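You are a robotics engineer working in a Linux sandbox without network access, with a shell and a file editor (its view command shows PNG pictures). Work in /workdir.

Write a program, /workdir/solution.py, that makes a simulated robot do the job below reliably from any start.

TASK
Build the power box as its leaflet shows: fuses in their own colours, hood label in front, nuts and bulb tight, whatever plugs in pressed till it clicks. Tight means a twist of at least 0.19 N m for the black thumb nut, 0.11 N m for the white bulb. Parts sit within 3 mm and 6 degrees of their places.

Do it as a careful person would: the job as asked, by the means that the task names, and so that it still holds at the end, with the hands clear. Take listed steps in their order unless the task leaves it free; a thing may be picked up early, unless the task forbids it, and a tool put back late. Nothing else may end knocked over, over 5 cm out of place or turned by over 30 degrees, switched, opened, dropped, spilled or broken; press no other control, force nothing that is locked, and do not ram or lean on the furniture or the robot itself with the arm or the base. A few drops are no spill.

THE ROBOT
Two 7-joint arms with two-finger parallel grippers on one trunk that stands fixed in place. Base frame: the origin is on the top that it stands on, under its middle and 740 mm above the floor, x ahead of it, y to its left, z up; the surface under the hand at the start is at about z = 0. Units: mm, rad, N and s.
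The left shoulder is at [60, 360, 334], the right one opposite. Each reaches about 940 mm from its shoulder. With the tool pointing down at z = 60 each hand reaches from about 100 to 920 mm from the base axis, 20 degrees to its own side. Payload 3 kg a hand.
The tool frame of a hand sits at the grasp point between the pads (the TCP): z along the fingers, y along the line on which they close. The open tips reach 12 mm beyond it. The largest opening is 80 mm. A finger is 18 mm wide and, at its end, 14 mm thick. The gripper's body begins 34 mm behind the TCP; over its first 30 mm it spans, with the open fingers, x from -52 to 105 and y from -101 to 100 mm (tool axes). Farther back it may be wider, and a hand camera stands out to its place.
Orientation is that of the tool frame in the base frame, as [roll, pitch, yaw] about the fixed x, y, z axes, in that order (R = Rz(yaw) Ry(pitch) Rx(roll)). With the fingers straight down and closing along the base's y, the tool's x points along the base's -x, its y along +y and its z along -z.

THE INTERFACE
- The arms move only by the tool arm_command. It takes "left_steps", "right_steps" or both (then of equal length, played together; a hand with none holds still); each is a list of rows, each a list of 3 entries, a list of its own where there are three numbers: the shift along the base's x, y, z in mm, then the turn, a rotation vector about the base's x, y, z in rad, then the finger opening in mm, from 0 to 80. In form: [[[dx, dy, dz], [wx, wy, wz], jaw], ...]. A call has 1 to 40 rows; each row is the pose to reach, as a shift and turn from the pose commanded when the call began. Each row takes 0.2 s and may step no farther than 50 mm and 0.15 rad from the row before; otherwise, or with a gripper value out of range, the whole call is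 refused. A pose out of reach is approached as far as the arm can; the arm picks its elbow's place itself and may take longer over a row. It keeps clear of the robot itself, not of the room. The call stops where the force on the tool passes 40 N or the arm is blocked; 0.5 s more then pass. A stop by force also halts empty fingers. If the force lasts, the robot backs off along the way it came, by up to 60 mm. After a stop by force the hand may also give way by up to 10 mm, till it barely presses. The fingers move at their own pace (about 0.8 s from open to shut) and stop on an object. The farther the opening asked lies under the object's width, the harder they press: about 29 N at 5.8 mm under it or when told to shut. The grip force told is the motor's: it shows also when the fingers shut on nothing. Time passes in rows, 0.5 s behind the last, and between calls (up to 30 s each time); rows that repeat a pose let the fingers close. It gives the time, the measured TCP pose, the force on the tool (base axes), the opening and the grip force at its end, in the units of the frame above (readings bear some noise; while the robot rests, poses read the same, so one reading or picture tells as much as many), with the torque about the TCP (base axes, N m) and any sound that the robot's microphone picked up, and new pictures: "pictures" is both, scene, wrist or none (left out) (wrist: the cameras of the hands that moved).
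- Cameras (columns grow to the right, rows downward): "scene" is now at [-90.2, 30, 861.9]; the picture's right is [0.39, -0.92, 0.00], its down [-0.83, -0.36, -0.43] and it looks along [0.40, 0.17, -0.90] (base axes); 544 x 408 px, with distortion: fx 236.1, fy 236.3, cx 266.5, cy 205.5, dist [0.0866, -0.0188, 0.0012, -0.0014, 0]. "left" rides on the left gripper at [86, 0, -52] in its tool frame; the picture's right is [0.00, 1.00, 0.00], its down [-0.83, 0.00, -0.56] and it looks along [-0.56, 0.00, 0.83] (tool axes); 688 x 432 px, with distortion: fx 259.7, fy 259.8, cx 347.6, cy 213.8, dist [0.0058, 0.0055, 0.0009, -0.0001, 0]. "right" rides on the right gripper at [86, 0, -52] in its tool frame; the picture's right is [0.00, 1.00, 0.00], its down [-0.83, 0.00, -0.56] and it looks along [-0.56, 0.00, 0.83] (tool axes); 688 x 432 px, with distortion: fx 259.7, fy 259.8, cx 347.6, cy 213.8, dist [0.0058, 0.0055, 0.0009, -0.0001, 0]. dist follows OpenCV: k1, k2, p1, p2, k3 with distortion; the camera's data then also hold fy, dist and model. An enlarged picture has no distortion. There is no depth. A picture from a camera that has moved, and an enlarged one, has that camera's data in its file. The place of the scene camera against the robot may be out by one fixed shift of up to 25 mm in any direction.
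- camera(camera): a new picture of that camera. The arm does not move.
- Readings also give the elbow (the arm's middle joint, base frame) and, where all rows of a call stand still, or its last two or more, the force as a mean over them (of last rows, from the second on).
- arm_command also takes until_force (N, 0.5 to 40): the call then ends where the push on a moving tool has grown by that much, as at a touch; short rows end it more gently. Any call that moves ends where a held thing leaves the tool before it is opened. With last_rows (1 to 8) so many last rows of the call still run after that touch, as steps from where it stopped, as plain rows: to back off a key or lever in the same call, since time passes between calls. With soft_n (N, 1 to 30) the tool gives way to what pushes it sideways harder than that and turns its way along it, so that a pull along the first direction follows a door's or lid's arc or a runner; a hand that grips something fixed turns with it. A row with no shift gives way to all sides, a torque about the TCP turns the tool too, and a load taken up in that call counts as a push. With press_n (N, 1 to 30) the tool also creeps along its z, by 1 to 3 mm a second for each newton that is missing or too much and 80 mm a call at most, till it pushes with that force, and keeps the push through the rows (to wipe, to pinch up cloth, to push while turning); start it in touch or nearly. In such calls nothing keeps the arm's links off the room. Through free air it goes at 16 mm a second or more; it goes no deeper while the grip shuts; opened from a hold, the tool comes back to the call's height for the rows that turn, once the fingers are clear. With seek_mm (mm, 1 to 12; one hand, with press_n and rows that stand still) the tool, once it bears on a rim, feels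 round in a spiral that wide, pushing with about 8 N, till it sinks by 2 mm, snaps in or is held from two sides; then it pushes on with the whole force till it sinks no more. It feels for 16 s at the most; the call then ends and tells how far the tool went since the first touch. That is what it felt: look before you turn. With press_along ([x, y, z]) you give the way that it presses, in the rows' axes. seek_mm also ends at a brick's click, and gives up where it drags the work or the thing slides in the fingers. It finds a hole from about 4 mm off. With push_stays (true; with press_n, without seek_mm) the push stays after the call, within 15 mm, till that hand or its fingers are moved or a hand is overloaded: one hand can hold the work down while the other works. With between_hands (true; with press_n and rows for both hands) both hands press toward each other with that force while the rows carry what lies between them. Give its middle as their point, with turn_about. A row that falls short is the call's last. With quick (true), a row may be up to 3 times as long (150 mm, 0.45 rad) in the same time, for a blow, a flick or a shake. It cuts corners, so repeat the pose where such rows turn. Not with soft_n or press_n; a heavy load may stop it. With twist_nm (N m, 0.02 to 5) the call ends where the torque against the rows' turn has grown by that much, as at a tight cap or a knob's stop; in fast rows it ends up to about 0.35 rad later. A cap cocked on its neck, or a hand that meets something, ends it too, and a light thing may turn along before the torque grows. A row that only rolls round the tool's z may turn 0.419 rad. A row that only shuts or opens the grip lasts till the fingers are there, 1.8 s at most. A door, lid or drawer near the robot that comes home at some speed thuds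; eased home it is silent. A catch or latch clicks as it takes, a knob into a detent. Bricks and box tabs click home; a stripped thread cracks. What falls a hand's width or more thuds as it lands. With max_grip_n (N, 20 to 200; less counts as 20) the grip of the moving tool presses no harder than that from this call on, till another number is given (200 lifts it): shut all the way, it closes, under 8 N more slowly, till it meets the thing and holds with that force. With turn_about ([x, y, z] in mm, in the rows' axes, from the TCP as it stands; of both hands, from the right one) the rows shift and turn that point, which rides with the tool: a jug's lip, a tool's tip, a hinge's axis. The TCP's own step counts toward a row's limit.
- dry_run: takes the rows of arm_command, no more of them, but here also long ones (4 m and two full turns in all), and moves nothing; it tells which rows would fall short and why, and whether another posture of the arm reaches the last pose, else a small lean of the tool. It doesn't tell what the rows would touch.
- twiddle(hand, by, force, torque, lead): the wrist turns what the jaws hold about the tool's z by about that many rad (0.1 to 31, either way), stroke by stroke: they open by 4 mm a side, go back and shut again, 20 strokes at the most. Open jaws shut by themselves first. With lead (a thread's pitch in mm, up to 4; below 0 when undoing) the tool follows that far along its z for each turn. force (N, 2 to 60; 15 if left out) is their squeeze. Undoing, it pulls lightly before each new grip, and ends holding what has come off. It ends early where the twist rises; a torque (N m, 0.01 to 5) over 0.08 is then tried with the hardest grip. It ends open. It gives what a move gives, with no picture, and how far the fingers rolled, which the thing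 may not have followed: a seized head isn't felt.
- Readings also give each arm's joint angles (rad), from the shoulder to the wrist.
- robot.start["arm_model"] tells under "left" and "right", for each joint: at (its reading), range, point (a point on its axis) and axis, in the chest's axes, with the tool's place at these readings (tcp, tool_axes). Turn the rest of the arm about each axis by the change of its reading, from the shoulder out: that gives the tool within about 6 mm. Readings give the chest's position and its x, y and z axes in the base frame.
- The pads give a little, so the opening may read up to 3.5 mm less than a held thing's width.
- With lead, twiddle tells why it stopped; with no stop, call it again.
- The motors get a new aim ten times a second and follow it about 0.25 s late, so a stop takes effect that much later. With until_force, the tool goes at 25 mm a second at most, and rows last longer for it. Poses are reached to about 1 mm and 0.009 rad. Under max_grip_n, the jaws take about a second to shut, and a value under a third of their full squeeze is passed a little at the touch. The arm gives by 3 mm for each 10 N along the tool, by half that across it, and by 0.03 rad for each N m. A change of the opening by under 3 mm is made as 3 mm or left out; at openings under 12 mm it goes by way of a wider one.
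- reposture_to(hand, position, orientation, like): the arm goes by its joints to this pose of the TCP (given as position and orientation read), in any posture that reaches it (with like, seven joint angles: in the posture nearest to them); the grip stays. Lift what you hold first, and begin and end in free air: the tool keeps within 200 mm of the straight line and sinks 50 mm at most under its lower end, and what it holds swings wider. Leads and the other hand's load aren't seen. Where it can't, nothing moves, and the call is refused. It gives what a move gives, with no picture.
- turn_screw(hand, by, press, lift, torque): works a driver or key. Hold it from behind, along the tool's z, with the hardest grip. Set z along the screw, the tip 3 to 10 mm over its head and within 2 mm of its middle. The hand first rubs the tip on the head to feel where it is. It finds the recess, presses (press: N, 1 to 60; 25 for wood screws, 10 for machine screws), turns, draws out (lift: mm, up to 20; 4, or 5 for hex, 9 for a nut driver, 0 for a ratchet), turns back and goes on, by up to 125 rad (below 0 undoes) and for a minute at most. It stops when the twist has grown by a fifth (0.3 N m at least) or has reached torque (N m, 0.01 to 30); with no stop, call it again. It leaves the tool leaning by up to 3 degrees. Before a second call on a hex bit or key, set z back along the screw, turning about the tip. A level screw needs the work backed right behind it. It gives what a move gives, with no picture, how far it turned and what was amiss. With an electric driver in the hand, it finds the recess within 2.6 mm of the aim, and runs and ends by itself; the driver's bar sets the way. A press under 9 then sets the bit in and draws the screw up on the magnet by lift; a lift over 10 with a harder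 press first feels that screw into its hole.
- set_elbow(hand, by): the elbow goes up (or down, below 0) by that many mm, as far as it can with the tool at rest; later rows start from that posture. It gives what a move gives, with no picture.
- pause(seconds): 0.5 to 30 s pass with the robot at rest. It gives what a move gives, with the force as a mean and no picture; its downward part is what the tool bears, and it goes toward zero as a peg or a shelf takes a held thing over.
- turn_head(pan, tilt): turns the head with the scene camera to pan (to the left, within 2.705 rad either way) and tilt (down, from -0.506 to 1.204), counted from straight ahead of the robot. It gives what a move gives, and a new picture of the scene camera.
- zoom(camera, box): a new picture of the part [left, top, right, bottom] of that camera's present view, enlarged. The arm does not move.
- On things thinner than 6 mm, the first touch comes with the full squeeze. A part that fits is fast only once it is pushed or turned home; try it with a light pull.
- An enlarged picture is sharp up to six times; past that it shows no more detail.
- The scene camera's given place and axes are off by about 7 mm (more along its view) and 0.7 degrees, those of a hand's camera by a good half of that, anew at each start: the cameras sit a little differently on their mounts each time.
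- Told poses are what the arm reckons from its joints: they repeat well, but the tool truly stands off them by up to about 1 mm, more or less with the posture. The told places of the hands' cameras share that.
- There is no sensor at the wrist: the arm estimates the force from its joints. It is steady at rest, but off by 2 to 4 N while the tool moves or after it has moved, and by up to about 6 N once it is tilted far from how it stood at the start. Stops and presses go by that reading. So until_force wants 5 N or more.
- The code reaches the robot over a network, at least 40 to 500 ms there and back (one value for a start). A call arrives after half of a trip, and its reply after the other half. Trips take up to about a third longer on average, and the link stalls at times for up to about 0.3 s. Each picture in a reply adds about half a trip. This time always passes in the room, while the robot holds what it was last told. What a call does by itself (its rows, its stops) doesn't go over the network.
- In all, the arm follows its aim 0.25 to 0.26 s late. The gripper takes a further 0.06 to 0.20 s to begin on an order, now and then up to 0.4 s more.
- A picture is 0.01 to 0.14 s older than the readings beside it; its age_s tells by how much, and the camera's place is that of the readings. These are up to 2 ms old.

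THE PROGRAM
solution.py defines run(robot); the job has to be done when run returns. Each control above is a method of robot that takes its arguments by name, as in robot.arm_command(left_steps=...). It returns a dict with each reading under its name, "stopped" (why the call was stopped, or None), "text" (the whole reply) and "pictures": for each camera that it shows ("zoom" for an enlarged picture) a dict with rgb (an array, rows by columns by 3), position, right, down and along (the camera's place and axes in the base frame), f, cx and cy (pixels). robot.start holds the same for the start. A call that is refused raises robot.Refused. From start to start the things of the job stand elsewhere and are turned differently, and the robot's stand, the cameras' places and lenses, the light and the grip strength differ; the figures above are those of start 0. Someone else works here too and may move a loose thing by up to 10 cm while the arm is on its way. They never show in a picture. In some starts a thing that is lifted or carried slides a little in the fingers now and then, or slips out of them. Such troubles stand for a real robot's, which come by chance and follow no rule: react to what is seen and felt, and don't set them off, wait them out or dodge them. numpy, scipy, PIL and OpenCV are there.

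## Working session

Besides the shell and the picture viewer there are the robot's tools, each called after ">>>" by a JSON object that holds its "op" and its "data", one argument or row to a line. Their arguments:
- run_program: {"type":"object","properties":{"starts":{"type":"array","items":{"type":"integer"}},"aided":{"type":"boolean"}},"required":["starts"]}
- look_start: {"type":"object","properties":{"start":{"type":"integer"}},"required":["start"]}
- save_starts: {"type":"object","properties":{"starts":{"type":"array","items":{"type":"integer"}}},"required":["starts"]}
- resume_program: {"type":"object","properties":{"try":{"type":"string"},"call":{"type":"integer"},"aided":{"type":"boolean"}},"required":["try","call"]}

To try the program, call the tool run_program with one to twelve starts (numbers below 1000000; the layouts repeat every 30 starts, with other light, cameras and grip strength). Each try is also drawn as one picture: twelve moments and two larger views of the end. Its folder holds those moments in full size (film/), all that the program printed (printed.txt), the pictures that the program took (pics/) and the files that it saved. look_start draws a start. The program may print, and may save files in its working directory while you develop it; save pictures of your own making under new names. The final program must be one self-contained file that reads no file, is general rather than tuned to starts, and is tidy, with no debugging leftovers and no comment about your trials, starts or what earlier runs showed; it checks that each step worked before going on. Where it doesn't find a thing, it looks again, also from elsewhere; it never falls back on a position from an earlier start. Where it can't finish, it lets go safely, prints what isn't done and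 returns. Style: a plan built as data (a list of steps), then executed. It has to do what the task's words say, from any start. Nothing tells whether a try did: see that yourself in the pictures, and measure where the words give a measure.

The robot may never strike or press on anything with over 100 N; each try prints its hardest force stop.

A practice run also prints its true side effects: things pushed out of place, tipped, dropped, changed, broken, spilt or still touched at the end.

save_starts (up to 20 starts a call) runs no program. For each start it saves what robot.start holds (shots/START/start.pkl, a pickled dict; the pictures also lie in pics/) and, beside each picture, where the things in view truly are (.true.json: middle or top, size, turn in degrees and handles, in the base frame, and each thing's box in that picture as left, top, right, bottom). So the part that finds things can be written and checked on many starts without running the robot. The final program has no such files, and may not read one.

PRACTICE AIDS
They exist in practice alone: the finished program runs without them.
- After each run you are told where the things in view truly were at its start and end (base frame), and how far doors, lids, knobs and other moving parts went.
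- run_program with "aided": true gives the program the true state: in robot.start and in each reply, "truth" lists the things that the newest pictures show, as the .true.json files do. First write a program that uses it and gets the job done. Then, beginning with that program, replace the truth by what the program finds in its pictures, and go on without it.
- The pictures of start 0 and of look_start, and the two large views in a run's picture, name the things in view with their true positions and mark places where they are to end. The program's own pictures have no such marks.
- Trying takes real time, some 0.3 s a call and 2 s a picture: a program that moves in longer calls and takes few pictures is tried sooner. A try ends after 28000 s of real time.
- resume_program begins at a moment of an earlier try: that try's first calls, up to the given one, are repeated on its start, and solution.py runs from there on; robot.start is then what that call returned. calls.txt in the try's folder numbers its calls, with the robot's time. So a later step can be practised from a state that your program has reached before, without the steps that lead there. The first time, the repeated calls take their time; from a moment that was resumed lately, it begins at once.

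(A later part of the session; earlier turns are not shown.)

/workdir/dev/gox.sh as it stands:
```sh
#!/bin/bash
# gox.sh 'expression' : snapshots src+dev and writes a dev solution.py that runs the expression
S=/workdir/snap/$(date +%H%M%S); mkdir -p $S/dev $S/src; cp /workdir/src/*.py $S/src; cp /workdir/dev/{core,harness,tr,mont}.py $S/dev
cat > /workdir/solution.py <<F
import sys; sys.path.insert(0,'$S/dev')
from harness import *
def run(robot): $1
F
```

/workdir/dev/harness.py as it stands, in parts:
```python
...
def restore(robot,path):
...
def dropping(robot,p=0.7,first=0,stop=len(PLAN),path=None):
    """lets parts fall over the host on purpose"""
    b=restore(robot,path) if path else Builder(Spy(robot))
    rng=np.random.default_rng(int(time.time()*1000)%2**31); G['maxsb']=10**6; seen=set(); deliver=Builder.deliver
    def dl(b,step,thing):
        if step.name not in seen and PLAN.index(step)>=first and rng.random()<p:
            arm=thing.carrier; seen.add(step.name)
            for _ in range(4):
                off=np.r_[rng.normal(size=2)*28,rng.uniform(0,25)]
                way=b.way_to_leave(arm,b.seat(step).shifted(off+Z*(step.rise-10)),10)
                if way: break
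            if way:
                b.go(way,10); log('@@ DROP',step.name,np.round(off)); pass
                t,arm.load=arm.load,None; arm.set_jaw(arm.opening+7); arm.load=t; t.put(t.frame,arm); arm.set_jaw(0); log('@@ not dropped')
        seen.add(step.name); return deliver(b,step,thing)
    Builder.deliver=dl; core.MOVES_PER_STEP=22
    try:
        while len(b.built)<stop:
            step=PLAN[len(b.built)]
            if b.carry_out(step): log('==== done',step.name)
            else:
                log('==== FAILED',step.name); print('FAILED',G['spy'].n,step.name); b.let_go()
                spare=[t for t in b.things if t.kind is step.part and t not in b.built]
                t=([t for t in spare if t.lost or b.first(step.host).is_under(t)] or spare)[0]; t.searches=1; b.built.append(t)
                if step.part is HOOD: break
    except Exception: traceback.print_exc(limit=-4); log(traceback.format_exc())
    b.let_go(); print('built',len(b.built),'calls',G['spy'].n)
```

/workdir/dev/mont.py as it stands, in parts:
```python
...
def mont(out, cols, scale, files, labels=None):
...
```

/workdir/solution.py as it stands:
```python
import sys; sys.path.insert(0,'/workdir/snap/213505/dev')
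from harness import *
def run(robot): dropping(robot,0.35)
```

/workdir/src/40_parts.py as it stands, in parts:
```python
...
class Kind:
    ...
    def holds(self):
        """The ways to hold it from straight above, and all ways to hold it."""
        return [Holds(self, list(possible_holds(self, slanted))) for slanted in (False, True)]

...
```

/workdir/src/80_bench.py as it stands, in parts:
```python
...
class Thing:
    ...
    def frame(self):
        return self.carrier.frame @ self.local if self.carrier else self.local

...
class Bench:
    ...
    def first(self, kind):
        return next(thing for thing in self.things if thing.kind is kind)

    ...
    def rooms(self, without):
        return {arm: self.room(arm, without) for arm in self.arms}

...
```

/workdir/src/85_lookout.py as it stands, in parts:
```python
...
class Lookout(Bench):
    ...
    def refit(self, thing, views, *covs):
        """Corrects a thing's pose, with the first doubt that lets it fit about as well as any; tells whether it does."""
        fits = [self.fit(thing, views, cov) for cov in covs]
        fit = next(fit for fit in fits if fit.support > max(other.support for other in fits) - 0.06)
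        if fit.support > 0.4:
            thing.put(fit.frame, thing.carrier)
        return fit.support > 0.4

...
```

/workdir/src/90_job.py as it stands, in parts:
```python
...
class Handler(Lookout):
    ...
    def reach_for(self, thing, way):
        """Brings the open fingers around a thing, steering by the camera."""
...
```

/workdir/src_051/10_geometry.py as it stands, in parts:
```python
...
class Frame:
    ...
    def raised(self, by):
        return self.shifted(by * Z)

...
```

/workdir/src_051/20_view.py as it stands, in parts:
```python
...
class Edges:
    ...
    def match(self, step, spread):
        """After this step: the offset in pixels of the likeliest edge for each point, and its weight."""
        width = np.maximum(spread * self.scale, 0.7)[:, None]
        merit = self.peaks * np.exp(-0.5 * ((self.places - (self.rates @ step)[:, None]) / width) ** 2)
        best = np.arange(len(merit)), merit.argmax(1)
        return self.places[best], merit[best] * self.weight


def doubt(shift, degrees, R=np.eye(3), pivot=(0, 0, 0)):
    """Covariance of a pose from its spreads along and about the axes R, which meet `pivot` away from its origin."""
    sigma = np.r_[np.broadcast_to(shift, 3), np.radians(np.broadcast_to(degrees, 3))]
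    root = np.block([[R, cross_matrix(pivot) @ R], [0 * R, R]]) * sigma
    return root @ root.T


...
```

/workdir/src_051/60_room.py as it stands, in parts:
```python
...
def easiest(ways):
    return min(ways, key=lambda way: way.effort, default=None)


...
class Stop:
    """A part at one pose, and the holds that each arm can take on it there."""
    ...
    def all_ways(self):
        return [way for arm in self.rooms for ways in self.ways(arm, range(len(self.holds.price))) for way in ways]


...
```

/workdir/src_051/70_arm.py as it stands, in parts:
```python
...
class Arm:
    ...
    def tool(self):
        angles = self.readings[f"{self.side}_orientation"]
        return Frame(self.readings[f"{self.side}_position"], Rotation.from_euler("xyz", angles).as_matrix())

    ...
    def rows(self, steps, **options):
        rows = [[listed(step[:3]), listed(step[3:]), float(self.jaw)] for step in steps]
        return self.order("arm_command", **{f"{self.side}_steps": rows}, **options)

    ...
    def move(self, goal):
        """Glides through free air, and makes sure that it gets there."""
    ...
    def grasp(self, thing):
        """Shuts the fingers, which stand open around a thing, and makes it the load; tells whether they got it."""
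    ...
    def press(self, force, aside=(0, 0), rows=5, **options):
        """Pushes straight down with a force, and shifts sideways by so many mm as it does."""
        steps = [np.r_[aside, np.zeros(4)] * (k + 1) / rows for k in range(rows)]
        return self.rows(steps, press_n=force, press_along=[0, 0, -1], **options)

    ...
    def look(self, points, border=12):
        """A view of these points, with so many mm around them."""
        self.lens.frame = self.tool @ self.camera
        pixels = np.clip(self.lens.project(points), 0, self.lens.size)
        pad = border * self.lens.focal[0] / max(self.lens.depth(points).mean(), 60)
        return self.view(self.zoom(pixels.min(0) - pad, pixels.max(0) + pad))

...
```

```bash
cd /workdir; ls -d runs/*_start143 runs/*start124 runs/*start23 runs/*start53 runs/*start203; for r in runs/04[3-9]_start143; do echo $r; tail -n 12 $r/printed.txt | cut -c1-170; done; ls snap | tail -12 | tr '\n' ' '
```

```text
runs/008_start23
runs/011_start53
runs/040_start124
runs/040_start143
runs/041_start124
runs/041_start143
runs/042_start124
runs/042_start143
runs/043_start143
runs/044_start143
runs/045_start143
runs/046_start143
runs/047_start143
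runs/048_start143
runs/049_start143
runs/051_start203
runs/052_start203
runs/043_start143
blue fuse into the blue holder: something is in the way of the blue fuse
blue fuse into the blue holder: something is in the way of the blue fuse
blue fuse into the blue holder: the arm didn't get where it was sent
blue fuse into the blue holder: the arm didn't get where it was sent
blue fuse into the blue holder: the arm didn't get where it was sent
blue fuse into the blue holder: the arm didn't get where it was sent
blue fuse into the blue holder: something is in the way of the blue fuse
blue fuse into the blue holder: the arm didn't get where it was sent
letting go: the arm didn't get where it was sent
letting go: the arm didn't get where it was sent
letting go: the arm didn't get where it was sent
built 7 calls 819 cpu 101 MB 409
runs/044_start143
                                ~~~~~~~~~~~^^^^^^^^^^^^^^^^^^^^
  File "/workdir/snap/171046/dev/../src/90_job.py", line 343, in carry_out
    if self.advance(step):
       ~~~~~~~~~~~~^^^^^^
  File "/workdir/snap/171046/dev/harness.py", line 53, in <lambda>
    f=getattr(cls,name); setattr(cls,name,lambda *a,**k:g(f,*a,**k))
                                                        ~^^^^^^^^^^
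  File "/workdir/snap/171046/dev/harness.py", line 103, in _
    if G['sb']>G.get('maxsb',25): raise RuntimeError('too many setbacks')
                                  ^^^^^^^^^^^^^^^^^^^^^^^^^^^^^^^^^^^^^^^
RuntimeError: too many setbacks
built 7 calls 417 cpu 22 MB 306
runs/045_start143
  File "/workdir/snap/171544/dev/../src/70_arm.py", line 104, in rows
    return self.order("arm_command", **{f"{self.side}_steps": rows}, **options)
           ~~~~~~~~~~^^^^^^^^^^^^^^^^^^^^^^^^^^^^^^^^^^^^^^^^^^^^^^^^^^^^^^^^^^
  File "/workdir/snap/171544/dev/../src/70_arm.py", line 88, in order
    reply = getattr(self.robot, control)(**arguments)
  File "/workdir/snap/171544/dev/harness.py", line 21, in call
    log(s.n,name[:6],side[0],' '.join(str(y) if 'steps' in x else f'{x}={y:.3g}' for x,y in a.items() if x!='hand'),'-> t',r['time_s'],*r[side+'_position'],'F',*r[side+'_
                             ~~~~~~~~^^^^^^^^^^^^^^^^^^^^^^^^^^^^^^^^^^^^^^^^^^^^^^^^^^^^^^^^^^^^^^^^^^^^^^^^^^^^^^
  File "/workdir/snap/171544/dev/harness.py", line 21, in <genexpr>
    log(s.n,name[:6],side[0],' '.join(str(y) if 'steps' in x else f'{x}={y:.3g}' for x,y in a.items() if x!='hand'),'-> t',r['time_s'],*r[side+'_position'],'F',*r[side+'_
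                                                                        ^^^^^^^
TypeError: unsupported format string passed to list.__format__
runs/046_start143
start [ 454.6 -161.9   37.7] [ -3.1 -37.2 179.4] [-0.4, -0.1, 1.5] [0.01, 0.11, -0.01] 8.4
pressed [ 455.1 -162.4   37.7] [ -3.  -37.4 179.4] [-2.5, 4.4, 16.5] [0.14, 0.1, -0.03] 8.4
0 [ 457.3 -163.6   37. ] [ -3.2 -27.8 179.5] [-3.8, 0.5, 9.9] [0.11, -0.43, 0.18] 8.6
1 [ 460.6 -164.6   36.6] [ -3.1 -18.  179.5] [-2.8, 0.3, 12.4] [0.07, -0.29, 0.22] 8.4
2 [ 463.7 -165.1   36. ] [ -3.2  -8.1 179.5] [-3.3, -1.0, 11.4] [-0.06, -0.44, 0.09] 8.6
3 [ 466.6 -165.1   35.6] [ -3.4   2.1 179.5] [-5.4, 1.6, 11.9] [0.07, -0.54, 0.11] 8.6
4 [ 470.1 -165.4   34.9] [ -3.6  12.1 179.3] [-4.5, -3.0, 12.2] [0.17, -0.53, 0.09] 8.6
5 [ 473.8 -165.8   35.7] [ -3.6  21.1 179.1] [-5.7, 1.2, 15.9] [0.05, -0.91, -0.02] 8.6
up [ 474.1 -165.6   52. ] [ -3.4  21.1 179.5] [0.5, -0.2, -4.4] [-0.03, 0.12, 0.1] 8.6
runs/047_start143
  File "<frozen runpy>", line 88, in _run_code
  File "solution.py", line 12, in run
    st=arm.tool.step_to(goal); s=arm.rows([st*(i+1)/4 for i in range(4)]); rep((a,z,s[:20]))
                                 ~~~~~~~~^^^^^^^^^^^^^^^^^^^^^^^^^^^^^^^^
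  File "/workdir/snap/171928/dev/../src/70_arm.py", line 104, in rows
    return self.order("arm_command", **{f"{self.side}_steps": rows}, **options)
           ~~~~~~~~~~^^^^^^^^^^^^^^^^^^^^^^^^^^^^^^^^^^^^^^^^^^^^^^^^^^^^^^^^^^
  File "/workdir/snap/171928/dev/../src/70_arm.py", line 99, in order
    raise Setback(f"the {thing.kind.name} slipped out of the fingers")
core.Setback: the blue fuse slipped out of the fingers
runs/048_start143
    ~~~~~~~~~~~~~~^^^^^^^^^^^^
  File "/workdir/snap/171928/dev/../src/90_job.py", line 28, in reach_for
    views = [] if thing.carrier else [self.examine(arm, thing)]
                                      ~~~~~~~~~~~~^^^^^^^^^^^^
  File "/workdir/snap/171928/dev/harness.py", line 53, in <lambda>
    f=getattr(cls,name); setattr(cls,name,lambda *a,**k:g(f,*a,**k))
                                                        ~^^^^^^^^^^
  File "/workdir/snap/171928/dev/harness.py", line 91, in _
    return f(b,arm,t)
  File "/workdir/snap/171928/dev/../src/85_lookout.py", line 121, in examine
    raise Setback(f"the {kind.name} isn't where it was")
core.Setback: the blue fuse isn't where it was
runs/049_start143
pinned [ 459.5 -163.7   35.2] [ -92.5   13.8 -179.3] [-0.4, 0.7, -1.2] [-0.1, -0.04, 0.1] 28.6 pin [461.6 -88.3  34.3] [-3.1, 0.4, 29.7]
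(4, 3, '') [ 460.8 -163.7   35.8] [-93.2  13.8 177.7] [0.7, 1.0, -7.4] [0.09, -0.57, 0.11] 28.6 pin [462.1 -88.4  34.3] [-1.6, -0.5, 29.5]
(8, 4, '') [ 462.4 -164.1   37. ] [-94.1  13.6 173.8] [-0.2, 2.9, -14.3] [-0.2, -1.12, 0.34] 28.6 pin [462.9 -88.6  35.2] [-1.1, -0.8, 31.4]
(12, 5, '') [ 463.3 -164.    39.7] [-95.9  13.3 167.9] [0.1, 2.8, -19.7] [-0.15, -0.91, 0.28] 29.5 pin [462.6 -88.6  34.7] [-0.7, -0.2, 28.1]
(0, 6, '') [ 460.5 -163.9   41.9] [-93.7  14.1 178. ] [1.8, 3.8, -14.2] [-0.11, 0.51, 0.07] 28.4 pin [461.  -88.7  35. ] [-5.1, 0.6, 31.0]
(-8, 7, '') [ 458.2 -164.2   44.1] [ -90.5   13.7 -171.2] [1.4, 1.8, -10.6] [0.01, 0.55, -0.23] 29.3 pin [461.  -89.4  35.9] [-6.9, 1.0, 27.2]
(0, 9, '') [ 460.2 -164.5   43.8] [ -92.3   13.7 -177.8] [4.0, -2.2, -12.5] [-0.05, 0.15, -0.02] 28.6 pin [462.6 -89.6  34.5] [-1.6, -1.7, 30.5]
(10, 11, '') [ 462.3 -164.5   46.4] [-94.7  13.5 171.4] [3.3, -2.4, -13.7] [-0.11, -0.6, -0.01] 28.6 pin [462.7 -89.5  34.4] [-1.9, -1.2, 31.3]
(0, 13, '') [ 460.1 -164.4   48.5] [-93.   13.8 179.5] [5.6, -2.5, -11.0] [-0.02, 0.35, -0.03] 28.2 pin [462.1 -89.4  34.6] [-3.6, -0.3, 31.3]
(-8, 15, '') [ 457.2 -163.9   50.4] [ -90.7   13.7 -171.5] [4.8, -1.3, -9.5] [-0.15, 0.43, -0.26] 28.4 pin [461.5 -89.5  34.7] [-4.1, 1.1, 29.0]
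(0, 18, '') [ 459.2 -164.2   51.4] [ -92.3   14.  -178.2] [3.1, -4.5, -14.6] [0.03, -0.07, -0.25] 27.9 pin [462.1 -89.2  34.5] [-1.4, -1.5, 28.5]
(0, 24, '') [ 458.9 -162.8   55.7] [ -92.4   13.6 -179.6] [3.1, -1.7, -20.7] [-0.12, -0.01, -0.19] 27.9 pin [461.9 -88.5  36.5] [-3.1, 0.4, 29.1]
143904 143916 144503 153150 160924 165117 171046 171544 171928 172431 185544 213505 
```

```bash
cd /workdir; ls runs/047_start143 | head -20; for r in 045 047 048; do echo == $r; head -n 14 runs/${r}_start143/printed.txt | cut -c1-150 | grep -v "^ "; done; ls runs/04[0-9]_start143/state_* | awk -F/ '{print $2}' | uniq -c; grep -n "take blue fuse" runs/04[0-4]_start143/log.txt | head -5 | cut -c1-200
```

```text
calls.txt
ex_0288.pkl
film
film.png
log.txt
pics
printed.txt
s
s0289_check_neighbours_chargerboard.jpg
s0289_check_neighbours_rack.jpg
s0289_search_bluefuse.jpg
s0292_reach_for_bluefuse.jpg
s0308_x.jpg
s0310_x.jpg
solution.py
== 045
start [ 454.3 -161.2   37.9] [ -2.9 -37.3 179.9] [-0.4, -0.2, 1.9] [-0.02, 0.13, 0.08] 8.4
pressed [ 454.6 -161.7   37.8] [ -2.9 -37.5 179.8] [-2.3, 3.5, 14.8] [0.07, 0.11, 0.02] 8.4
Traceback (most recent call last):
== 047
pinned [ 459.4 -163.7   51.8] [ -94.4   14.1 -179.3] [-0.8, -0.6, 0.2] [-0.07, -0.09, 0.06] 27.9 pin [462.2 -88.4  34.5] [-2.0, 0.9, 30.0]
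(4, 3, '') [ 460.5 -163.9   52.4] [-95.1  13.8 177. ] [-1.1, 1.6, -3.8] [-0.12, -0.22, 0.29] 27.9 pin [462.2 -88.4  34.5] [-2.0, 0.9, 30.2]
Traceback (most recent call last):
== 048
Traceback (most recent call last):
runs/042_start143/log.txt:341:-- take blue fuse [ 461.2 -165.5    7.9] [-2.5 -0.8 -1.1] left cost 1.4 jaw 15 [ 456.  -164.7   37.2] [ -1.7 -38.3 178.5] cpu 51
runs/043_start143/log.txt:2:-- take blue fuse [ 461.2 -165.5    7.9] [-2.5 -0.8 -1.1] left cost 1.4 jaw 15 [ 456.  -164.7   37.2] [ -1.7 -38.3 178.5] cpu 1
runs/044_start143/log.txt:2:-- take blue fuse [ 461.2 -165.5    7.9] [-2.5 -0.8 -1.1] left cost 1.4 jaw 15 [ 456.  -164.7   37.2] [ -1.7 -38.3 178.5] cpu 1
runs/044_start143/log.txt:65:-- take blue fuse [ 460.9 -163.2   19.9] [-3.4  0.3  0.2] left cost 1.1 jaw 15 [ 459.  -163.2   50.7] [  -3.5  -14.7 -179.7] cpu 7
runs/044_start143/log.txt:81:-- take blue fuse [ 455.4 -161.9    7.9] [-4.2 -2.9  0.5] left cost 1.3 jaw 15 [ 449.9 -161.7   37.6] [  -4.5  -32.9 -179.5] cpu 8
```

```bash
cd /workdir; cat runs/046_start143/solution.py; echo ======; cat runs/049_start143/solution.py; head -3 runs/049_start143/calls.txt; sed -n 335,342p runs/042_start143/log.txt | cut -c1-160;  grep -n -B3 "take blue fuse" runs/042_start124/log.txt | head -8 | cut -c1-160
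```

```text
import sys; sys.path.insert(0,'/workdir/snap/171544/dev')
from harness import *
def run(robot):
    b=restore(robot,'/workdir/runs/042_start143/state_0278.pkl'); t=b.first(BLUE_FUSE); rack=b.first(RACK); step=PLAN[7]
    plan=best_transfer(stops(t.kind,t.frame,b.rooms(t)),b.goal(step,t)); arm=plan.take.arm
    b.seize(t,plan.take)
    corner=max((t.frame(np.array([s*14.5,0,12.])) for s in (1,-1)),key=lambda p:p[0]); axis=t.frame.R[:,1]*np.sign(t.frame.R[1,1])
    def rep(l): print(l,arm.tool,arm.readings['left_contact_force'],arm.readings['left_wrist_torque'],arm.opening); snap(arm.look(t.corners,25),[(t.kind.shape,t.frame),(RACK.shape,rack.frame)],'x')
    rep('start'); arm.press(15); rep('pressed')
    for k in range(6):
        arm.rows([np.r_[0,0,0,axis*np.radians(2*(i+1))] for i in range(5)],press_n=15,press_along=[0,0,-1],turn_about=listed(corner-arm.tool.p)); rep(k)
    arm.move(arm.tool.raised(15)); rep('up')
======
import sys; sys.path.insert(0,'/workdir/snap/171928/dev')
from harness import *
def run(robot):
    b=restore(robot,'/workdir/runs/042_start143/state_0278.pkl'); t=b.first(BLUE_FUSE); rack=b.first(RACK)
    way,near,far=b.ways_to_pull(t,rack); arm,pin=way.arm,far.arm
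    t.put(Frame((459.5,-162,8.3),t.frame.R)); way.tool=Frame((460,-164,35.5),way.tool.R); b.go(way,HOVER); arm.close_in(way.tool.raised(22),way.tool); print(arm.grasp(t)); hold=arm.tool; base=t.frame; axis=base.R[:,1]*np.sign(base.R[1,1]); centre=base(np.array([0,0,8.]))
    def rep(l):
        R=arm.readings; print(l,arm.tool,R[arm.side+'_contact_force'],R[arm.side+'_wrist_torque'],arm.opening,'pin',pin.tool.p,R[pin.side+'_contact_force']); snap(arm.look(t.corners,25),[(t.kind.shape,t.frame),(RACK.shape,rack.frame)],'x')
    b.travel(far); pin.move(near.tool); pin.feel(near.tool.raised(-10),3); pin.press(30,push_stays=True); rep('pinned')
    for k,(a,z) in enumerate([(4,3),(8,4),(12,5),(0,6),(-8,7),(0,9),(10,11),(0,13),(-8,15),(0,18),(0,24)]):
        goal=(Frame(centre,turn(axis*np.radians(a)))@hold.shifted(-centre)).raised(z)
        st=arm.tool.step_to(goal); s=arm.rows([st*(i+1)/4 for i in range(4)]); rep((a,z,s[:20]))
1 1.4 s arm_command
2 2.4 s arm_command
3 4.4 s reposture_to
276 arm_co l 1x(0.0 0.0 0.0 r0.0 j15) -> t 334.1 242.6 65.1 44.6 F -0.2 -1.4 1.9 w 15.4 0.1 Tz 0.2
277 arm_co l 1x(0.0 0.0 40.0 r0.0 j15) -> t 334.9 242.2 66.5 78.5 F -0.5 -1.2 0.7 w 15.4 0.1 Tz 0.13
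278 arm_co l 1x(0.4 -1.4 6.1 r0.2 j15) -> t 335.7 242.4 65.1 84.9 F -0.4 -1.3 0.5 w 15.4 0.0 Tz 0.15
== state 0278 call 278
==== done red fuse into the red holder
== state 0278 call 278
-- take blue fuse [ 461.2 -165.5    7.9] [-2.5 -0.8 -1.1] left cost 1.4 jaw 15 [ 456.  -164.7   37.2] [ -1.7 -38.3 178.5] cpu 51
279 arm_co l 1x(0.7 0.1 29.7 r0.0 j15) -> t 337.4 243.3 65.7 114.7 F 1.7 -2.1 1.0 w 15.4 0.2 Tz 0.28
342-== state 0281 call 281
343-==== done red fuse into the red holder
344-== state 0281 call 281
345:-- take blue fuse [456.6 -36.6   8. ] [-17.8   0.   -0.4] right cost 0.2 jaw 35 [458.6 -30.2  36.2] [-107.8  -30.4  180. ] cpu 53
```

```bash
cd /workdir; dev/gox.sh 'pass'; S=$(ls -d snap/* | grep -v -x "snap/1.*" | xargs ls -dt | head -1); cat > solution.py <<F
import sys; sys.path.insert(0,'/workdir/$S/dev')
from harness import *
def run(robot):
    b=restore(robot,'/workdir/runs/042_start143/state_0278.pkl'); t=b.first(BLUE_FUSE); rack=b.first(RACK)
    for x in b.things: x.__dict__.setdefault('searches',0); x.__dict__.setdefault('ghosts',[])
    ways=[w for w in Stop(t.kind.holds[0],t.frame,b.rooms(t)).all_ways() if w.jaw<20]
    print([(w.arm.side,round(w.cost,1)) for w in ways]); way=easiest(ways); arm=way.arm
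    b.reach_for(t,way); print(arm.grasp(t))
    def rep(l):
        v=arm.look(t.corners,70); b.refit(rack,[v],doubt((2,2,.3),(.2,.2,2),pivot=t.frame.p-rack.frame.p),doubt((6,6,.3),(.2,.2,9),pivot=t.frame.p-rack.frame.p))
        R=arm.readings; print(l,arm.tool,R[arm.side+'_contact_force'],R[arm.side+'_wrist_torque'],arm.opening,'rack',rack.frame)
    rep('start'); rel=((t.frame.yaw-rack.frame.yaw)%180)-90; print('rel',rel); s=np.sign(rel)
    arm.press(28); rep('pressed')
    for k in range(7):
        arm.rows([np.r_[0,0,0,0,0,s*np.radians(1.2*(i+1))] for i in range(5)],press_n=28,press_along=[0,0,-1]); rep(k)
    arm.move(arm.tool.raised(15)); rep('up')
F
echo $S
```

```text
snap/232939
```

>>> {"op": "resume_program", "data": {
  "try": "042_start143",
  "call": 278
}}

```text
start 143: the program crashed; ended at 336 s after 0 calls; force stops 0; side effects: none; picture: runs/055_start143/film.png
truly, at the start (base frame, mm): power box chassis middle [290.0, 148.0, 51.0], turned -94.0 degrees; large blue cell middle [269.0, -367.0, 34.0], turned 175.0 degrees; large blue cell middle [377.0, -47.0, 34.0], turned -63.0 degrees; large blue cell middle [352.0, -339.0, 34.0], turned -116.0 degrees; large blue cell middle [151.0, -246.0, 34.0], turned 133.0 degrees; large blue cell middle [175.0, -67.0, 34.0], turned 56.0 degrees; large blue cell middle [492.0, -336.0, 34.0], turned 168.0 degrees; contact plate middle [478.0, 266.0, 9.0], turned -97.0 degrees; red fuse middle [447.0, 53.0, 15.0], turned 42.0 degrees; blue fuse middle [460.0, -162.0, 26.0], turned 177.0 degrees; yellow relay middle [156.0, -177.0, 20.0], turned -18.0 degrees; charger board middle [477.0, -199.0, 34.0], turned -93.0 degrees; black thumb nut middle [414.0, 135.0, 8.0],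 turned -114.0 degrees; black thumb nut middle [412.0, 74.0, 8.0], turned 72.0 degrees; orange hood middle [291.0, 569.0, 68.0], turned -62.0 degrees; red isolator plug middle [475.0, -250.0, 27.0], turned -93.0 degrees
truly, at the end (base frame, mm): power box chassis middle [290.0, 148.0, 51.0], turned -94.0 degrees; large blue cell middle [264.0, 150.0, 48.0], turned 88.0 degrees; large blue cell middle [269.0, 229.0, 48.0], turned -60.0 degrees; large blue cell middle [267.0, 190.0, 48.0], turned 140.0 degrees; large blue cell middle [317.0, 147.0, 48.0], turned 147.0 degrees; large blue cell middle [321.0, 227.0, 48.0], turned 1.0 degrees; large blue cell middle [320.0, 186.0, 48.0], turned -117.0 degrees; contact plate middle [478.0, 266.0, 9.0], turned -97.0 degrees; blue fuse middle [460.0, -162.0, 26.0], turned 177.0 degrees; yellow relay middle [156.0, -177.0, 20.0], turned -18.0 degrees; charger board middle [477.0, -199.0, 34.0], turned -93.0 degrees; black thumb nut middle [414.0, 135.0, 8.0], turned -114.0 degrees; orange hood middle [291.0, 569.0, 68.0], turned -62.0 degrees; red isolator plug middle [475.0, -250.0, 27.0], turned -93.0 degrees; white bulb middle [379.0, -230.0, 33.0], turned -77.0 degrees; wooden fuse holder middle [480.0, -140.0, 10.0], turned -93.0 degrees
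[]
Traceback (most recent call last):
  File "solution.py", line 7, in run
    print([(w.arm.side,round(w.cost,1)) for w in ways]); way=easiest(ways); arm=way.arm
                                                                                ^^^^^^^
AttributeError: 'NoneType' object has no attribute 'arm'
```

```bash
cd /workdir; cat > dev/fails.py <<'E'
import sys,re,glob,collections,os
sys.path.insert(0,'/workdir/dev'); from mont import mont
ims=[];labs=[]
for d in sys.argv[1:]:
    n=0; c=collections.Counter(); start=0; srch=[]
    for l in open(d+'/log.txt'):
        m=re.match(r'(\d+) ',l)
        if m: n=int(m.group(1))
        if l.startswith('!! '): c[re.sub(r'the (\w+ )?(cell|fuse|relay|board|plate|nut|hood|plug|bulb) ',r'\2:',l[11:].strip())[:26]]+=1
        if l.startswith('==== '):
            if 'FAILED' in l or n-start>300:
                print(d[-3:],start,n,l[5:24].strip(),'|','; '.join(f'{k} {v}' for k,v in c.most_common(4)))
                fs=[f for f in sorted(glob.glob(d+'/s*_search*.jpg')) if start<int(os.path.basename(f)[1:5])<=n+2]
                if fs: ims.append(fs[min(1,len(fs)-1)] if os.environ.get('FIRST') else fs[-1]); labs.append(f'{d[-3:]}:{os.path.basename(ims[-1])[1:5]}')
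            c=collections.Counter(); start=n
mont('/workdir/dev/v/a.png',5,.42,ims,labs)
E
FIRST=1 python dev/fails.py runs/054_*
```

```text
206 763 959 FAILED charger boar | board:is out of reach 14; the arm didn't get where i 4; board:lies otherwise than  2; board:slipped out of the f 1
206 1347 1797 FAILED bulb into LA | bulb:lies otherwise than w 7; bulb:isn't where it was 6; bulb:doesn't show as it sh 4; bulb:is nowhere to be seen 3
208 813 963 FAILED thumb nut 2 | nut:is out of reach 17; nut:isn't where it was 3; there is no clear way 1; nut:lies otherwise than wa 1
208 963 1668 done hood on, label | hood:isn't where it was 9; hood:is nowhere to be seen 3; the arm didn't get where i 1; hood:slipped out of the fi 1
208 1723 3099 FAILED bulb into LA | bulb:is nowhere to be seen 20; bulb:slipped out of the fi 1
209 283 484 FAILED cell 6 into | cell:is out of reach 19; cell:slipped out of the fi 1; there is too little room a 1
209 845 1359 FAILED thumb nut 2 | nut:isn't where it was 14; nut:is out of reach 3; there is too little room a 2; nut:slipped out of the fin 1
210 550 790 FAILED relay into i | relay:lies otherwise than  7; relay:is out of reach 2; relay:slipped out of the f 1; the arm didn't get where i 1
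210 790 1270 FAILED charger boar | board:lies otherwise than  2; board:isn't where it was 1; board:is nowhere to be see 1; board:doesn't sit as it sh 1
211 140 331 FAILED cell 4 into | cell:lies otherwise than w 10; cell:slipped out of the fi 1; cell:isn't where it was 1; cell:doesn't show as it sh 1
211 366 606 FAILED cell 6 into | cell:lies otherwise than w 13; cell:isn't where it was 6; cell:slipped out of the fi 1; the arm didn't get where i 1
211 979 1330 FAILED contact plat | plate:doesn't sit as it sh 6; plate:slipped out of the f 1
211 1330 1467 FAILED thumb nut 1 | there is no room to turn t 11; the fingers didn't get hol 1
211 1467 1583 FAILED thumb nut 2 | there is no room to turn t 14
212 843 1088 FAILED charger boar | board:is out of reach 16; board:isn't where it was 3; board:slipped out of the f 1; board:is nowhere to be see 1
213 327 773 FAILED blue fuse in | there is too little room a 3; fuse:doesn't show as it sh 2; fuse:is nowhere to be seen 2; the arm didn't get where i 2
213 773 921 FAILED relay into i | relay:is out of reach 19; relay:is turned otherwise  1; relay:slipped out of the f 1
213 958 1276 FAILED contact plat | the arm didn't get where i 7; plate:is out of reach 6; plate:isn't where it was 3; plate:slipped out of the f 1
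213 1380 1840 FAILED thumb nut 2 | nut:is out of reach 14; nut:is nowhere to be seen 3; nut:isn't where it was 3; nut:slipped out of the fin 1
213 1840 2168 done hood on, label | hood:didn't go in 6
214 212 327 FAILED cell 6 into | the arm didn't get where i 21; cell:lies otherwise than w 1
214 327 848 FAILED red fuse int | fuse:isn't where it was 10; fuse:is nowhere to be seen 5; fuse:slipped out of the fi 1; the arm didn't get where i 1
214 1042 1166 FAILED charger boar | board:is out of reach 22
214 1389 1629 FAILED hood on, lab | there is no clear way 13; the other arm can't make r 4; hood:isn't where it was 2; hood:slipped out of the fi 1
```

View /workdir/dev/v/a.png

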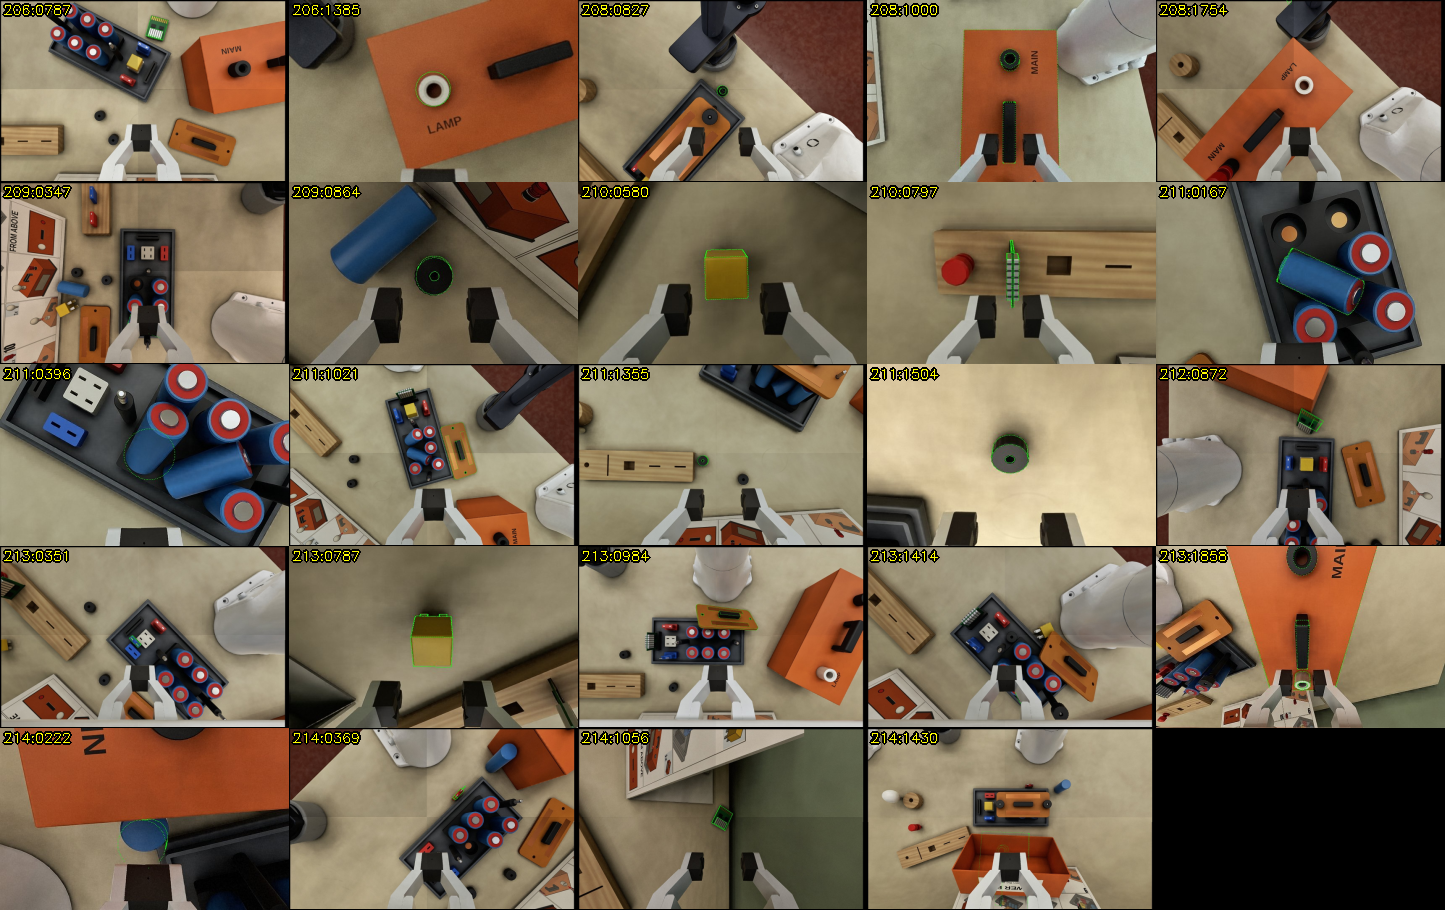

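```bash
cd /workdir; sed -n 1,14p src/60_room.py; sed -n 58,300p src/60_room.py
```

```text
# ---------------------------------------------------------------------------
# Keeping clear
# ---------------------------------------------------------------------------

OPEN = 20  # The berth from its own body that the robot's planner asks for.
STEPS = 30 * unit([step for step in itertools.product((0, -1, 1), (0, -1, 1), (1, 0)) if any(step)])


def finger_skin(opening):
    return np.vstack([f(FINGER_SKIN) for f in finger_frames(opening)])


            squares = np.einsum("nij,nij->ni", offsets, offsets) + share * (share * square - 2 * along)
            gap = np.minimum(gap, (np.sqrt(np.abs(squares)) - radii).min(1) - radius)
        return gap

    def hand_berth(self, places, axes):
        return self.berth(placed(HAND_BALLS[:, :3], places, axes), HAND_BALLS[:, 3])

    def arm_berth(self, chain, q):
        """How far the links stay from the rods, and from folding up; minus infinity where they come near a thing."""
        balls, folding = chain.balls(q), 120 * (chain.high[3] - 0.14 - q[:, 3])
        return np.where(self.over(balls, 62, 62), np.minimum(self.berth(balls[:, 3:], LINK_RADII[3:]), folding), -np.inf)

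    def load_berth(self, chain, q, points):
        """How far the points of a load stay from the rods and from the arm's own shoulder; rods are a little too fat for that."""
        return Room(None, self.rods + chain.rods(q)[:3]).berth(np.broadcast_to(points, (len(q), *points.shape[-2:]))) + 10

    def whole_berth(self, chain, q, load):
        tools = chain.forward(q)[:2]
        return np.minimum.reduce([self.arm_berth(chain, q), self.hand_berth(*tools), self.load_berth(chain, q, placed(load[::3], *tools))])

    def fits_load(self, places, axes, opening, load, margin):
        """Whether the hand and the points of its load keep a margin from everything."""
        return self.fits_hand(places, axes, opening, margin, margin) & self.over(placed(load, places, axes), margin, margin)

    def fits_hand(self, places, axes, opening, margin, drop=1.5):
        """Whether the fingers keep `margin` aside and `drop` above everything, and the palm somewhat more."""
        free = self.over(placed(finger_skin(opening), places, axes), margin, drop)
        free[free] = self.over(placed(PALM_SKIN, places[free], axes[free]), margin + 2, max(drop, margin + 2))
        return free

    def crowding(self, places, axes, opening):
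        """A cost for each pose of the hand: nothing with ample room, infinite where it would touch."""
        cost, tight = np.full(len(places), np.inf), tightness(self.hand_berth(places, axes))
        left = np.flatnonzero(np.isfinite(tight))
        for margin, price in ((1.5, 3.0), (4, 1.0), (9, 0.3), (16, 0.0)):
            left = left[self.fits_hand(places[left], axes[left], opening, margin)]
            cost[left] = price
        return cost + tight


def tightness(berth):
    """The cost of coming this near the robot's own body; near the limit the robot has the last word."""
    return np.interp(berth, (-8, 0, 7, 14, 30), (13, 7, 2, 0.6, 0), left=np.inf)


def postures(chain, room, places, axes, rise, load):
    """The least awkward clear posture for each tool pose, from which the tool can also rise, and its cost.

    `load` holds the points of a large part that the tool has at all these poses, if any."""
    best, cost = np.zeros((len(places), 7)), np.full(len(places), np.inf)
    todo = np.flatnonzero(np.linalg.norm(places - chain.shoulder, axis=1) < 960)
    for swings, relax, enough in (((0,), True, 0.8), ((1, -1), True, 0.8), ((1.9, -1.9), True, 2.5), ((1.5, -1.5), False, 0)):
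        if len(todo) == 0:
            break
        index = np.tile(todo, len(swings))
        q = np.vstack([chain.seeds(places[todo], axes[todo], swing) for swing in swings])
        q, good = chain.solve(places[index], axes[index], q, 45, relax)
        berth = room.arm_berth(chain, q)
        good &= chain.margin(q) > 0.08
        if rise and good.any():
            raised = places[index[good]] + rise * Z, axes[index[good]]
            above, reached = chain.solve(*raised, q[good], 12, relax=False)
            berth[good] = np.minimum.reduce([berth[good], room.arm_berth(chain, above), room.hand_berth(*raised) + 6])
            if load is not None:
                berth[good] = np.minimum(berth[good], room.load_berth(chain, above, load + rise * Z))
            good[good] = reached & (chain.margin(above) > 0.05)
        for i, posture, strain in zip(index[good], q[good], (chain.strain(q)[0] + tightness(berth))[good]):
            if strain < cost[i]:
                best[i], cost[i] = posture, strain
        todo = todo[cost[todo] > enough]
    return best, cost


def swings_clear(chain, room, start, end, opening, load):
    """Whether the arm, with the points of its load, can go straight by its joints between two postures."""
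    q = start + np.linspace(0, 1, 5 + int(np.abs(end - start).max() / 0.035))[:, None] * (end - start)
    places, axes, _, _ = chain.forward(q)
    berth = room.whole_berth(chain, q, load)
    gone = np.abs(q - start).max(1), np.abs(q - end).max(1)
    if (berth < np.minimum.reduce([np.full(len(q), OPEN), berth[0] - 2 + 30 * gone[0], berth[-1] - 2 + 30 * gone[1]])).any():
        return False
    return berth.min() > -20 and all(room.fits_load(places[some], axes[some], opening, load, margin).all()
                                     for some, margin in ((slice(None), 4), (np.minimum(*gone) > 0.12, 16)))


def mild_swings(chain, start, end):
    """Postures that cut a swing into parts in which the tool strays little from a straight line."""
    places = chain.forward(start + np.linspace(0, 1, 15)[:, None] * (end - start))[0]
    line = places[0] + np.linspace(0, 1, 15)[:, None] * (places[-1] - places[0])
    if np.linalg.norm(places - line, axis=1).max() < 140 and places[:, 2].min() > line[:, 2].min() - 30:
        return [end]
    return mild_swings(chain, start, (start + end) / 2) + mild_swings(chain, (start + end) / 2, end)


def climb(chain, room, q, opening, load):
    """The postures by which the tool gets up and into the open without turning, in short steps."""
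    def merit(places, q):
        berth = room.whole_berth(chain, q, load)
        return places[:, 2] + 3 * np.minimum(berth - OPEN, 0), berth

    tool, path = chain.pose(q), [q]
    axes, ((best,), (berth,)) = np.tile(tool.R, (len(STEPS), 1, 1)), merit(tool.p[None], q[None])
    while tool.p[2] < 450 and len(path) < 30:
        places = tool.p + STEPS
        q, good = chain.solve(places, axes, np.tile(path[-1], (len(STEPS), 1)), 8, relax=False)
        merits, berths = merit(places, q)
        good &= (chain.margin(q) > min(0.03, chain.margin(path[-1]) - 0.01)) & (berths > min(berth - 1, 12))
        for between in (places[1:], tool.p + STEPS[1:] / 2):
            good[1:] &= room.fits_load(between, axes[1:], opening, load, 4)
        k = np.where(good, merits, -np.inf).argmax()
        if not good[k] or merits[k] < best + 1:
            break
        tool, best, berth = Frame(places[k], tool.R), merits[k], berths[k]
        path.append(q[k])


def branch_pairs(chain, room, trees, opening, load):
    """Yields pairs of branches, one of each of two trees of postures, while the trees grow toward each other at random."""
    yield from list(zip(*trees))
    rng = np.random.default_rng(0)
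    for side in [0, 1] * 300:
        stem, aim = (tree[rng.integers(len(tree))] for tree in (trees[side], trees[1 - side]))
        q = stem[-1] + rng.uniform(0, 0.5) * (aim[-1] - stem[-1]) + rng.normal(0, 0.3, (1, 7))
        if (chain.margin(q) > 0.1 and room.whole_berth(chain, q, load) > OPEN + 5
                and room.fits_load(*chain.forward(q)[:2], opening, load, 30) and swings_clear(chain, room, stem[-1], q[0], opening, load)):
            trees[side].append([*stem, q[0]])
            yield (trees[side][-1], min(trees[1 - side], key=lambda branch: np.abs(branch[-1] - q).sum()))[::1 - 2 * side]


def find_route(chain, room, start, end, opening, load):
    """A route between two postures: the tool's places on the way up, postures to swing through, and places on the way down.

    Each branch that leads out from an end begins with the number of climbing steps before it."""
    def first_open(side, level):
        return min([len(paths[side]) - 1, *np.flatnonzero(is_open[side] & (places[side][:, 2] > level))])

    paths = [climb(chain, room, q, opening, load) for q in (start, end)]
    places, is_open = [chain.forward(path)[0] for path in paths], [room.whole_berth(chain, path, load) >= OPEN for path in paths]
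    steps = sorted({(first_open(0, level), first_open(1, level)) for level in range(0, 480, 30)})
    trees = [[[k, path[k]] for k in counts] for path, counts in zip(paths, zip(*steps))]
    for (i, *out), (j, *back) in branch_pairs(chain, room, trees, opening, load):
        if swings_clear(chain, room, out[-1], back[-1], opening, load):
            corners = out + back[::-1]
            for k in range(len(corners) - 2, 0, -1):
                if swings_clear(chain, room, corners[k - 1], corners[k + 1], opening, load):
                    del corners[k]
            return places[0][1:i + 1], [q for leg in zip(corners, corners[1:]) for q in mild_swings(chain, *leg)], places[1][j::-1]


# ---------------------------------------------------------------------------
# Choosing grasps
# ---------------------------------------------------------------------------

JAW_ROOM = 6
HOVER = 50
HAND_OVER = 7


def possible_holds(kind, slanted):
    """Yields (tool frame within the part's, opening, price) for the holds from above, and those at a slant if asked."""
    for rank, grip in enumerate(kind.grips):
        stations = [(0, 0, grip.height, 0, 0.0)] + [
            (pitch, roll, height, depth, 3 + abs(pitch) / 60 + abs(roll) / 40 + 0.3 * k + depth / 10)
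            for pitch in np.arange(-172.5, 181, 7.5) for roll in grip.rolls
            for k, height in enumerate(grip.slanted) for depth in grip.depths if slanted]
        for (pitch, roll, height, depth, price), flip in itertools.product(stations, (0, 180)[:1 + kind.symmetry % 2]):
            R = about(Z, grip.across + 90 + flip) @ about(Y, 180 + pitch) @ about(Z, roll)
            hold = Frame(height * Z - depth * R[:, 2], R)
            area = (kind.shape.gaps(hold(PAD + (grip.width / 2 - 1) * Y)) < 0).sum() if price else np.inf
            if area > 6 and PALM.gaps(hold.inv(kind.skin)).min() > 3 and kind.shape.gaps(hold(finger_skin(grip.width + 3))).min() > 1:
                yield hold, grip.width + JAW_ROOM, price + 1.2 * rank + 40 / area


class Holds:
    """Holds on a kind of part, each with all those that differ from it only by the part's symmetry.

    Within such a family, one hold may end a transfer that another one began."""

    def __init__(self, kind, holds):
        frames, jaws, prices = zip(*holds)
        self.kind, self.price = kind, np.array(prices)
        self.places, self.axes = stacked([spin @ hold for hold in frames for spin in kind.spins])
        self.family = np.arange(len(self.places)) // kind.symmetry
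        self.jaw = np.array(jaws)[self.family]

    def frame(self, index):
        return Frame(self.places[index], self.axes[index])


@dataclass
class Way:
    """A pose of one arm's tool, with the posture for it and the opening of the jaws."""
    cost: float
    arm: "Arm"
    tool: Frame
    q: np.ndarray
    jaw: float

    @property
    def effort(self):
        """Its cost with that of getting there."""
        return self.cost + 0.05 * np.abs(self.q - self.arm.q).max() + 0.3 * self.arm.parked


def easiest(ways):
    return min(ways, key=lambda way: way.effort, default=None)


def ways_to(arm, room, places, axes, jaws, costs, rise, load=None):
    """A way for each of the tool poses that the arm can take and rise from, by the pose's index."""
    index = np.flatnonzero(np.isfinite(costs))
    ways = {}
    for i, q, strain in zip(index, *postures(arm.chain, room, places[index], axes[index], rise, load)):
        if np.isfinite(strain):
            tool = Frame(places[i], axes[i])
            ways[i] = Way(costs[i] + strain + arm.reluctance(tool), arm, tool, q, np.broadcast_to(jaws, len(costs))[i])
    return ways


class Stop:
    """A part at one pose, and the holds that each arm can take on it there."""

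    def __init__(self, holds, frame, rooms, rise=HOVER):
        kind, frame = holds.kind, holds.kind.plain(frame)
        self.holds, self.rooms, self.rise = holds, rooms, rise
        self.places, self.axes = frame(holds.places), frame.R @ holds.axes
        self.load = frame(kind.skin[::5]) if kind.radius > 60 else None
        usable = (np.abs(self.axes[:, 2, 1]) < (0.17 if kind.symmetry == ROUND else 0.6)) & (self.axes[:, 2, 2] < -0.2)
        self.costs, self.solved = {}, {arm: {} for arm in rooms}
        for arm, room in rooms.items():
            self.costs[arm] = cost = np.full(len(usable), np.inf)
            near = usable & (np.linalg.norm(self.places - arm.chain.shoulder, axis=1) < 960)
            for jaw in np.unique(holds.jaw[near]):
                some = near & (holds.jaw == jaw)
                cost[some] = room.crowding(self.places[some], self.axes[some], jaw)
            eyes = self.places[near] + self.axes[near] @ arm.camera.p + 25 * Z
            cost[near] += ~room.over(np.linspace(frame(kind.middle), eyes, 12, axis=1)[:, 2:], 1.5, 0)
            cost += 1 + self.axes[:, 2, 2] + kind.radius / 50 * np.maximum(0, -self.axes[:, 2, 0] - 0.3)

    def family_costs(self, arm):
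        return self.costs[arm].reshape(len(self.holds.price), -1).min(1)
```

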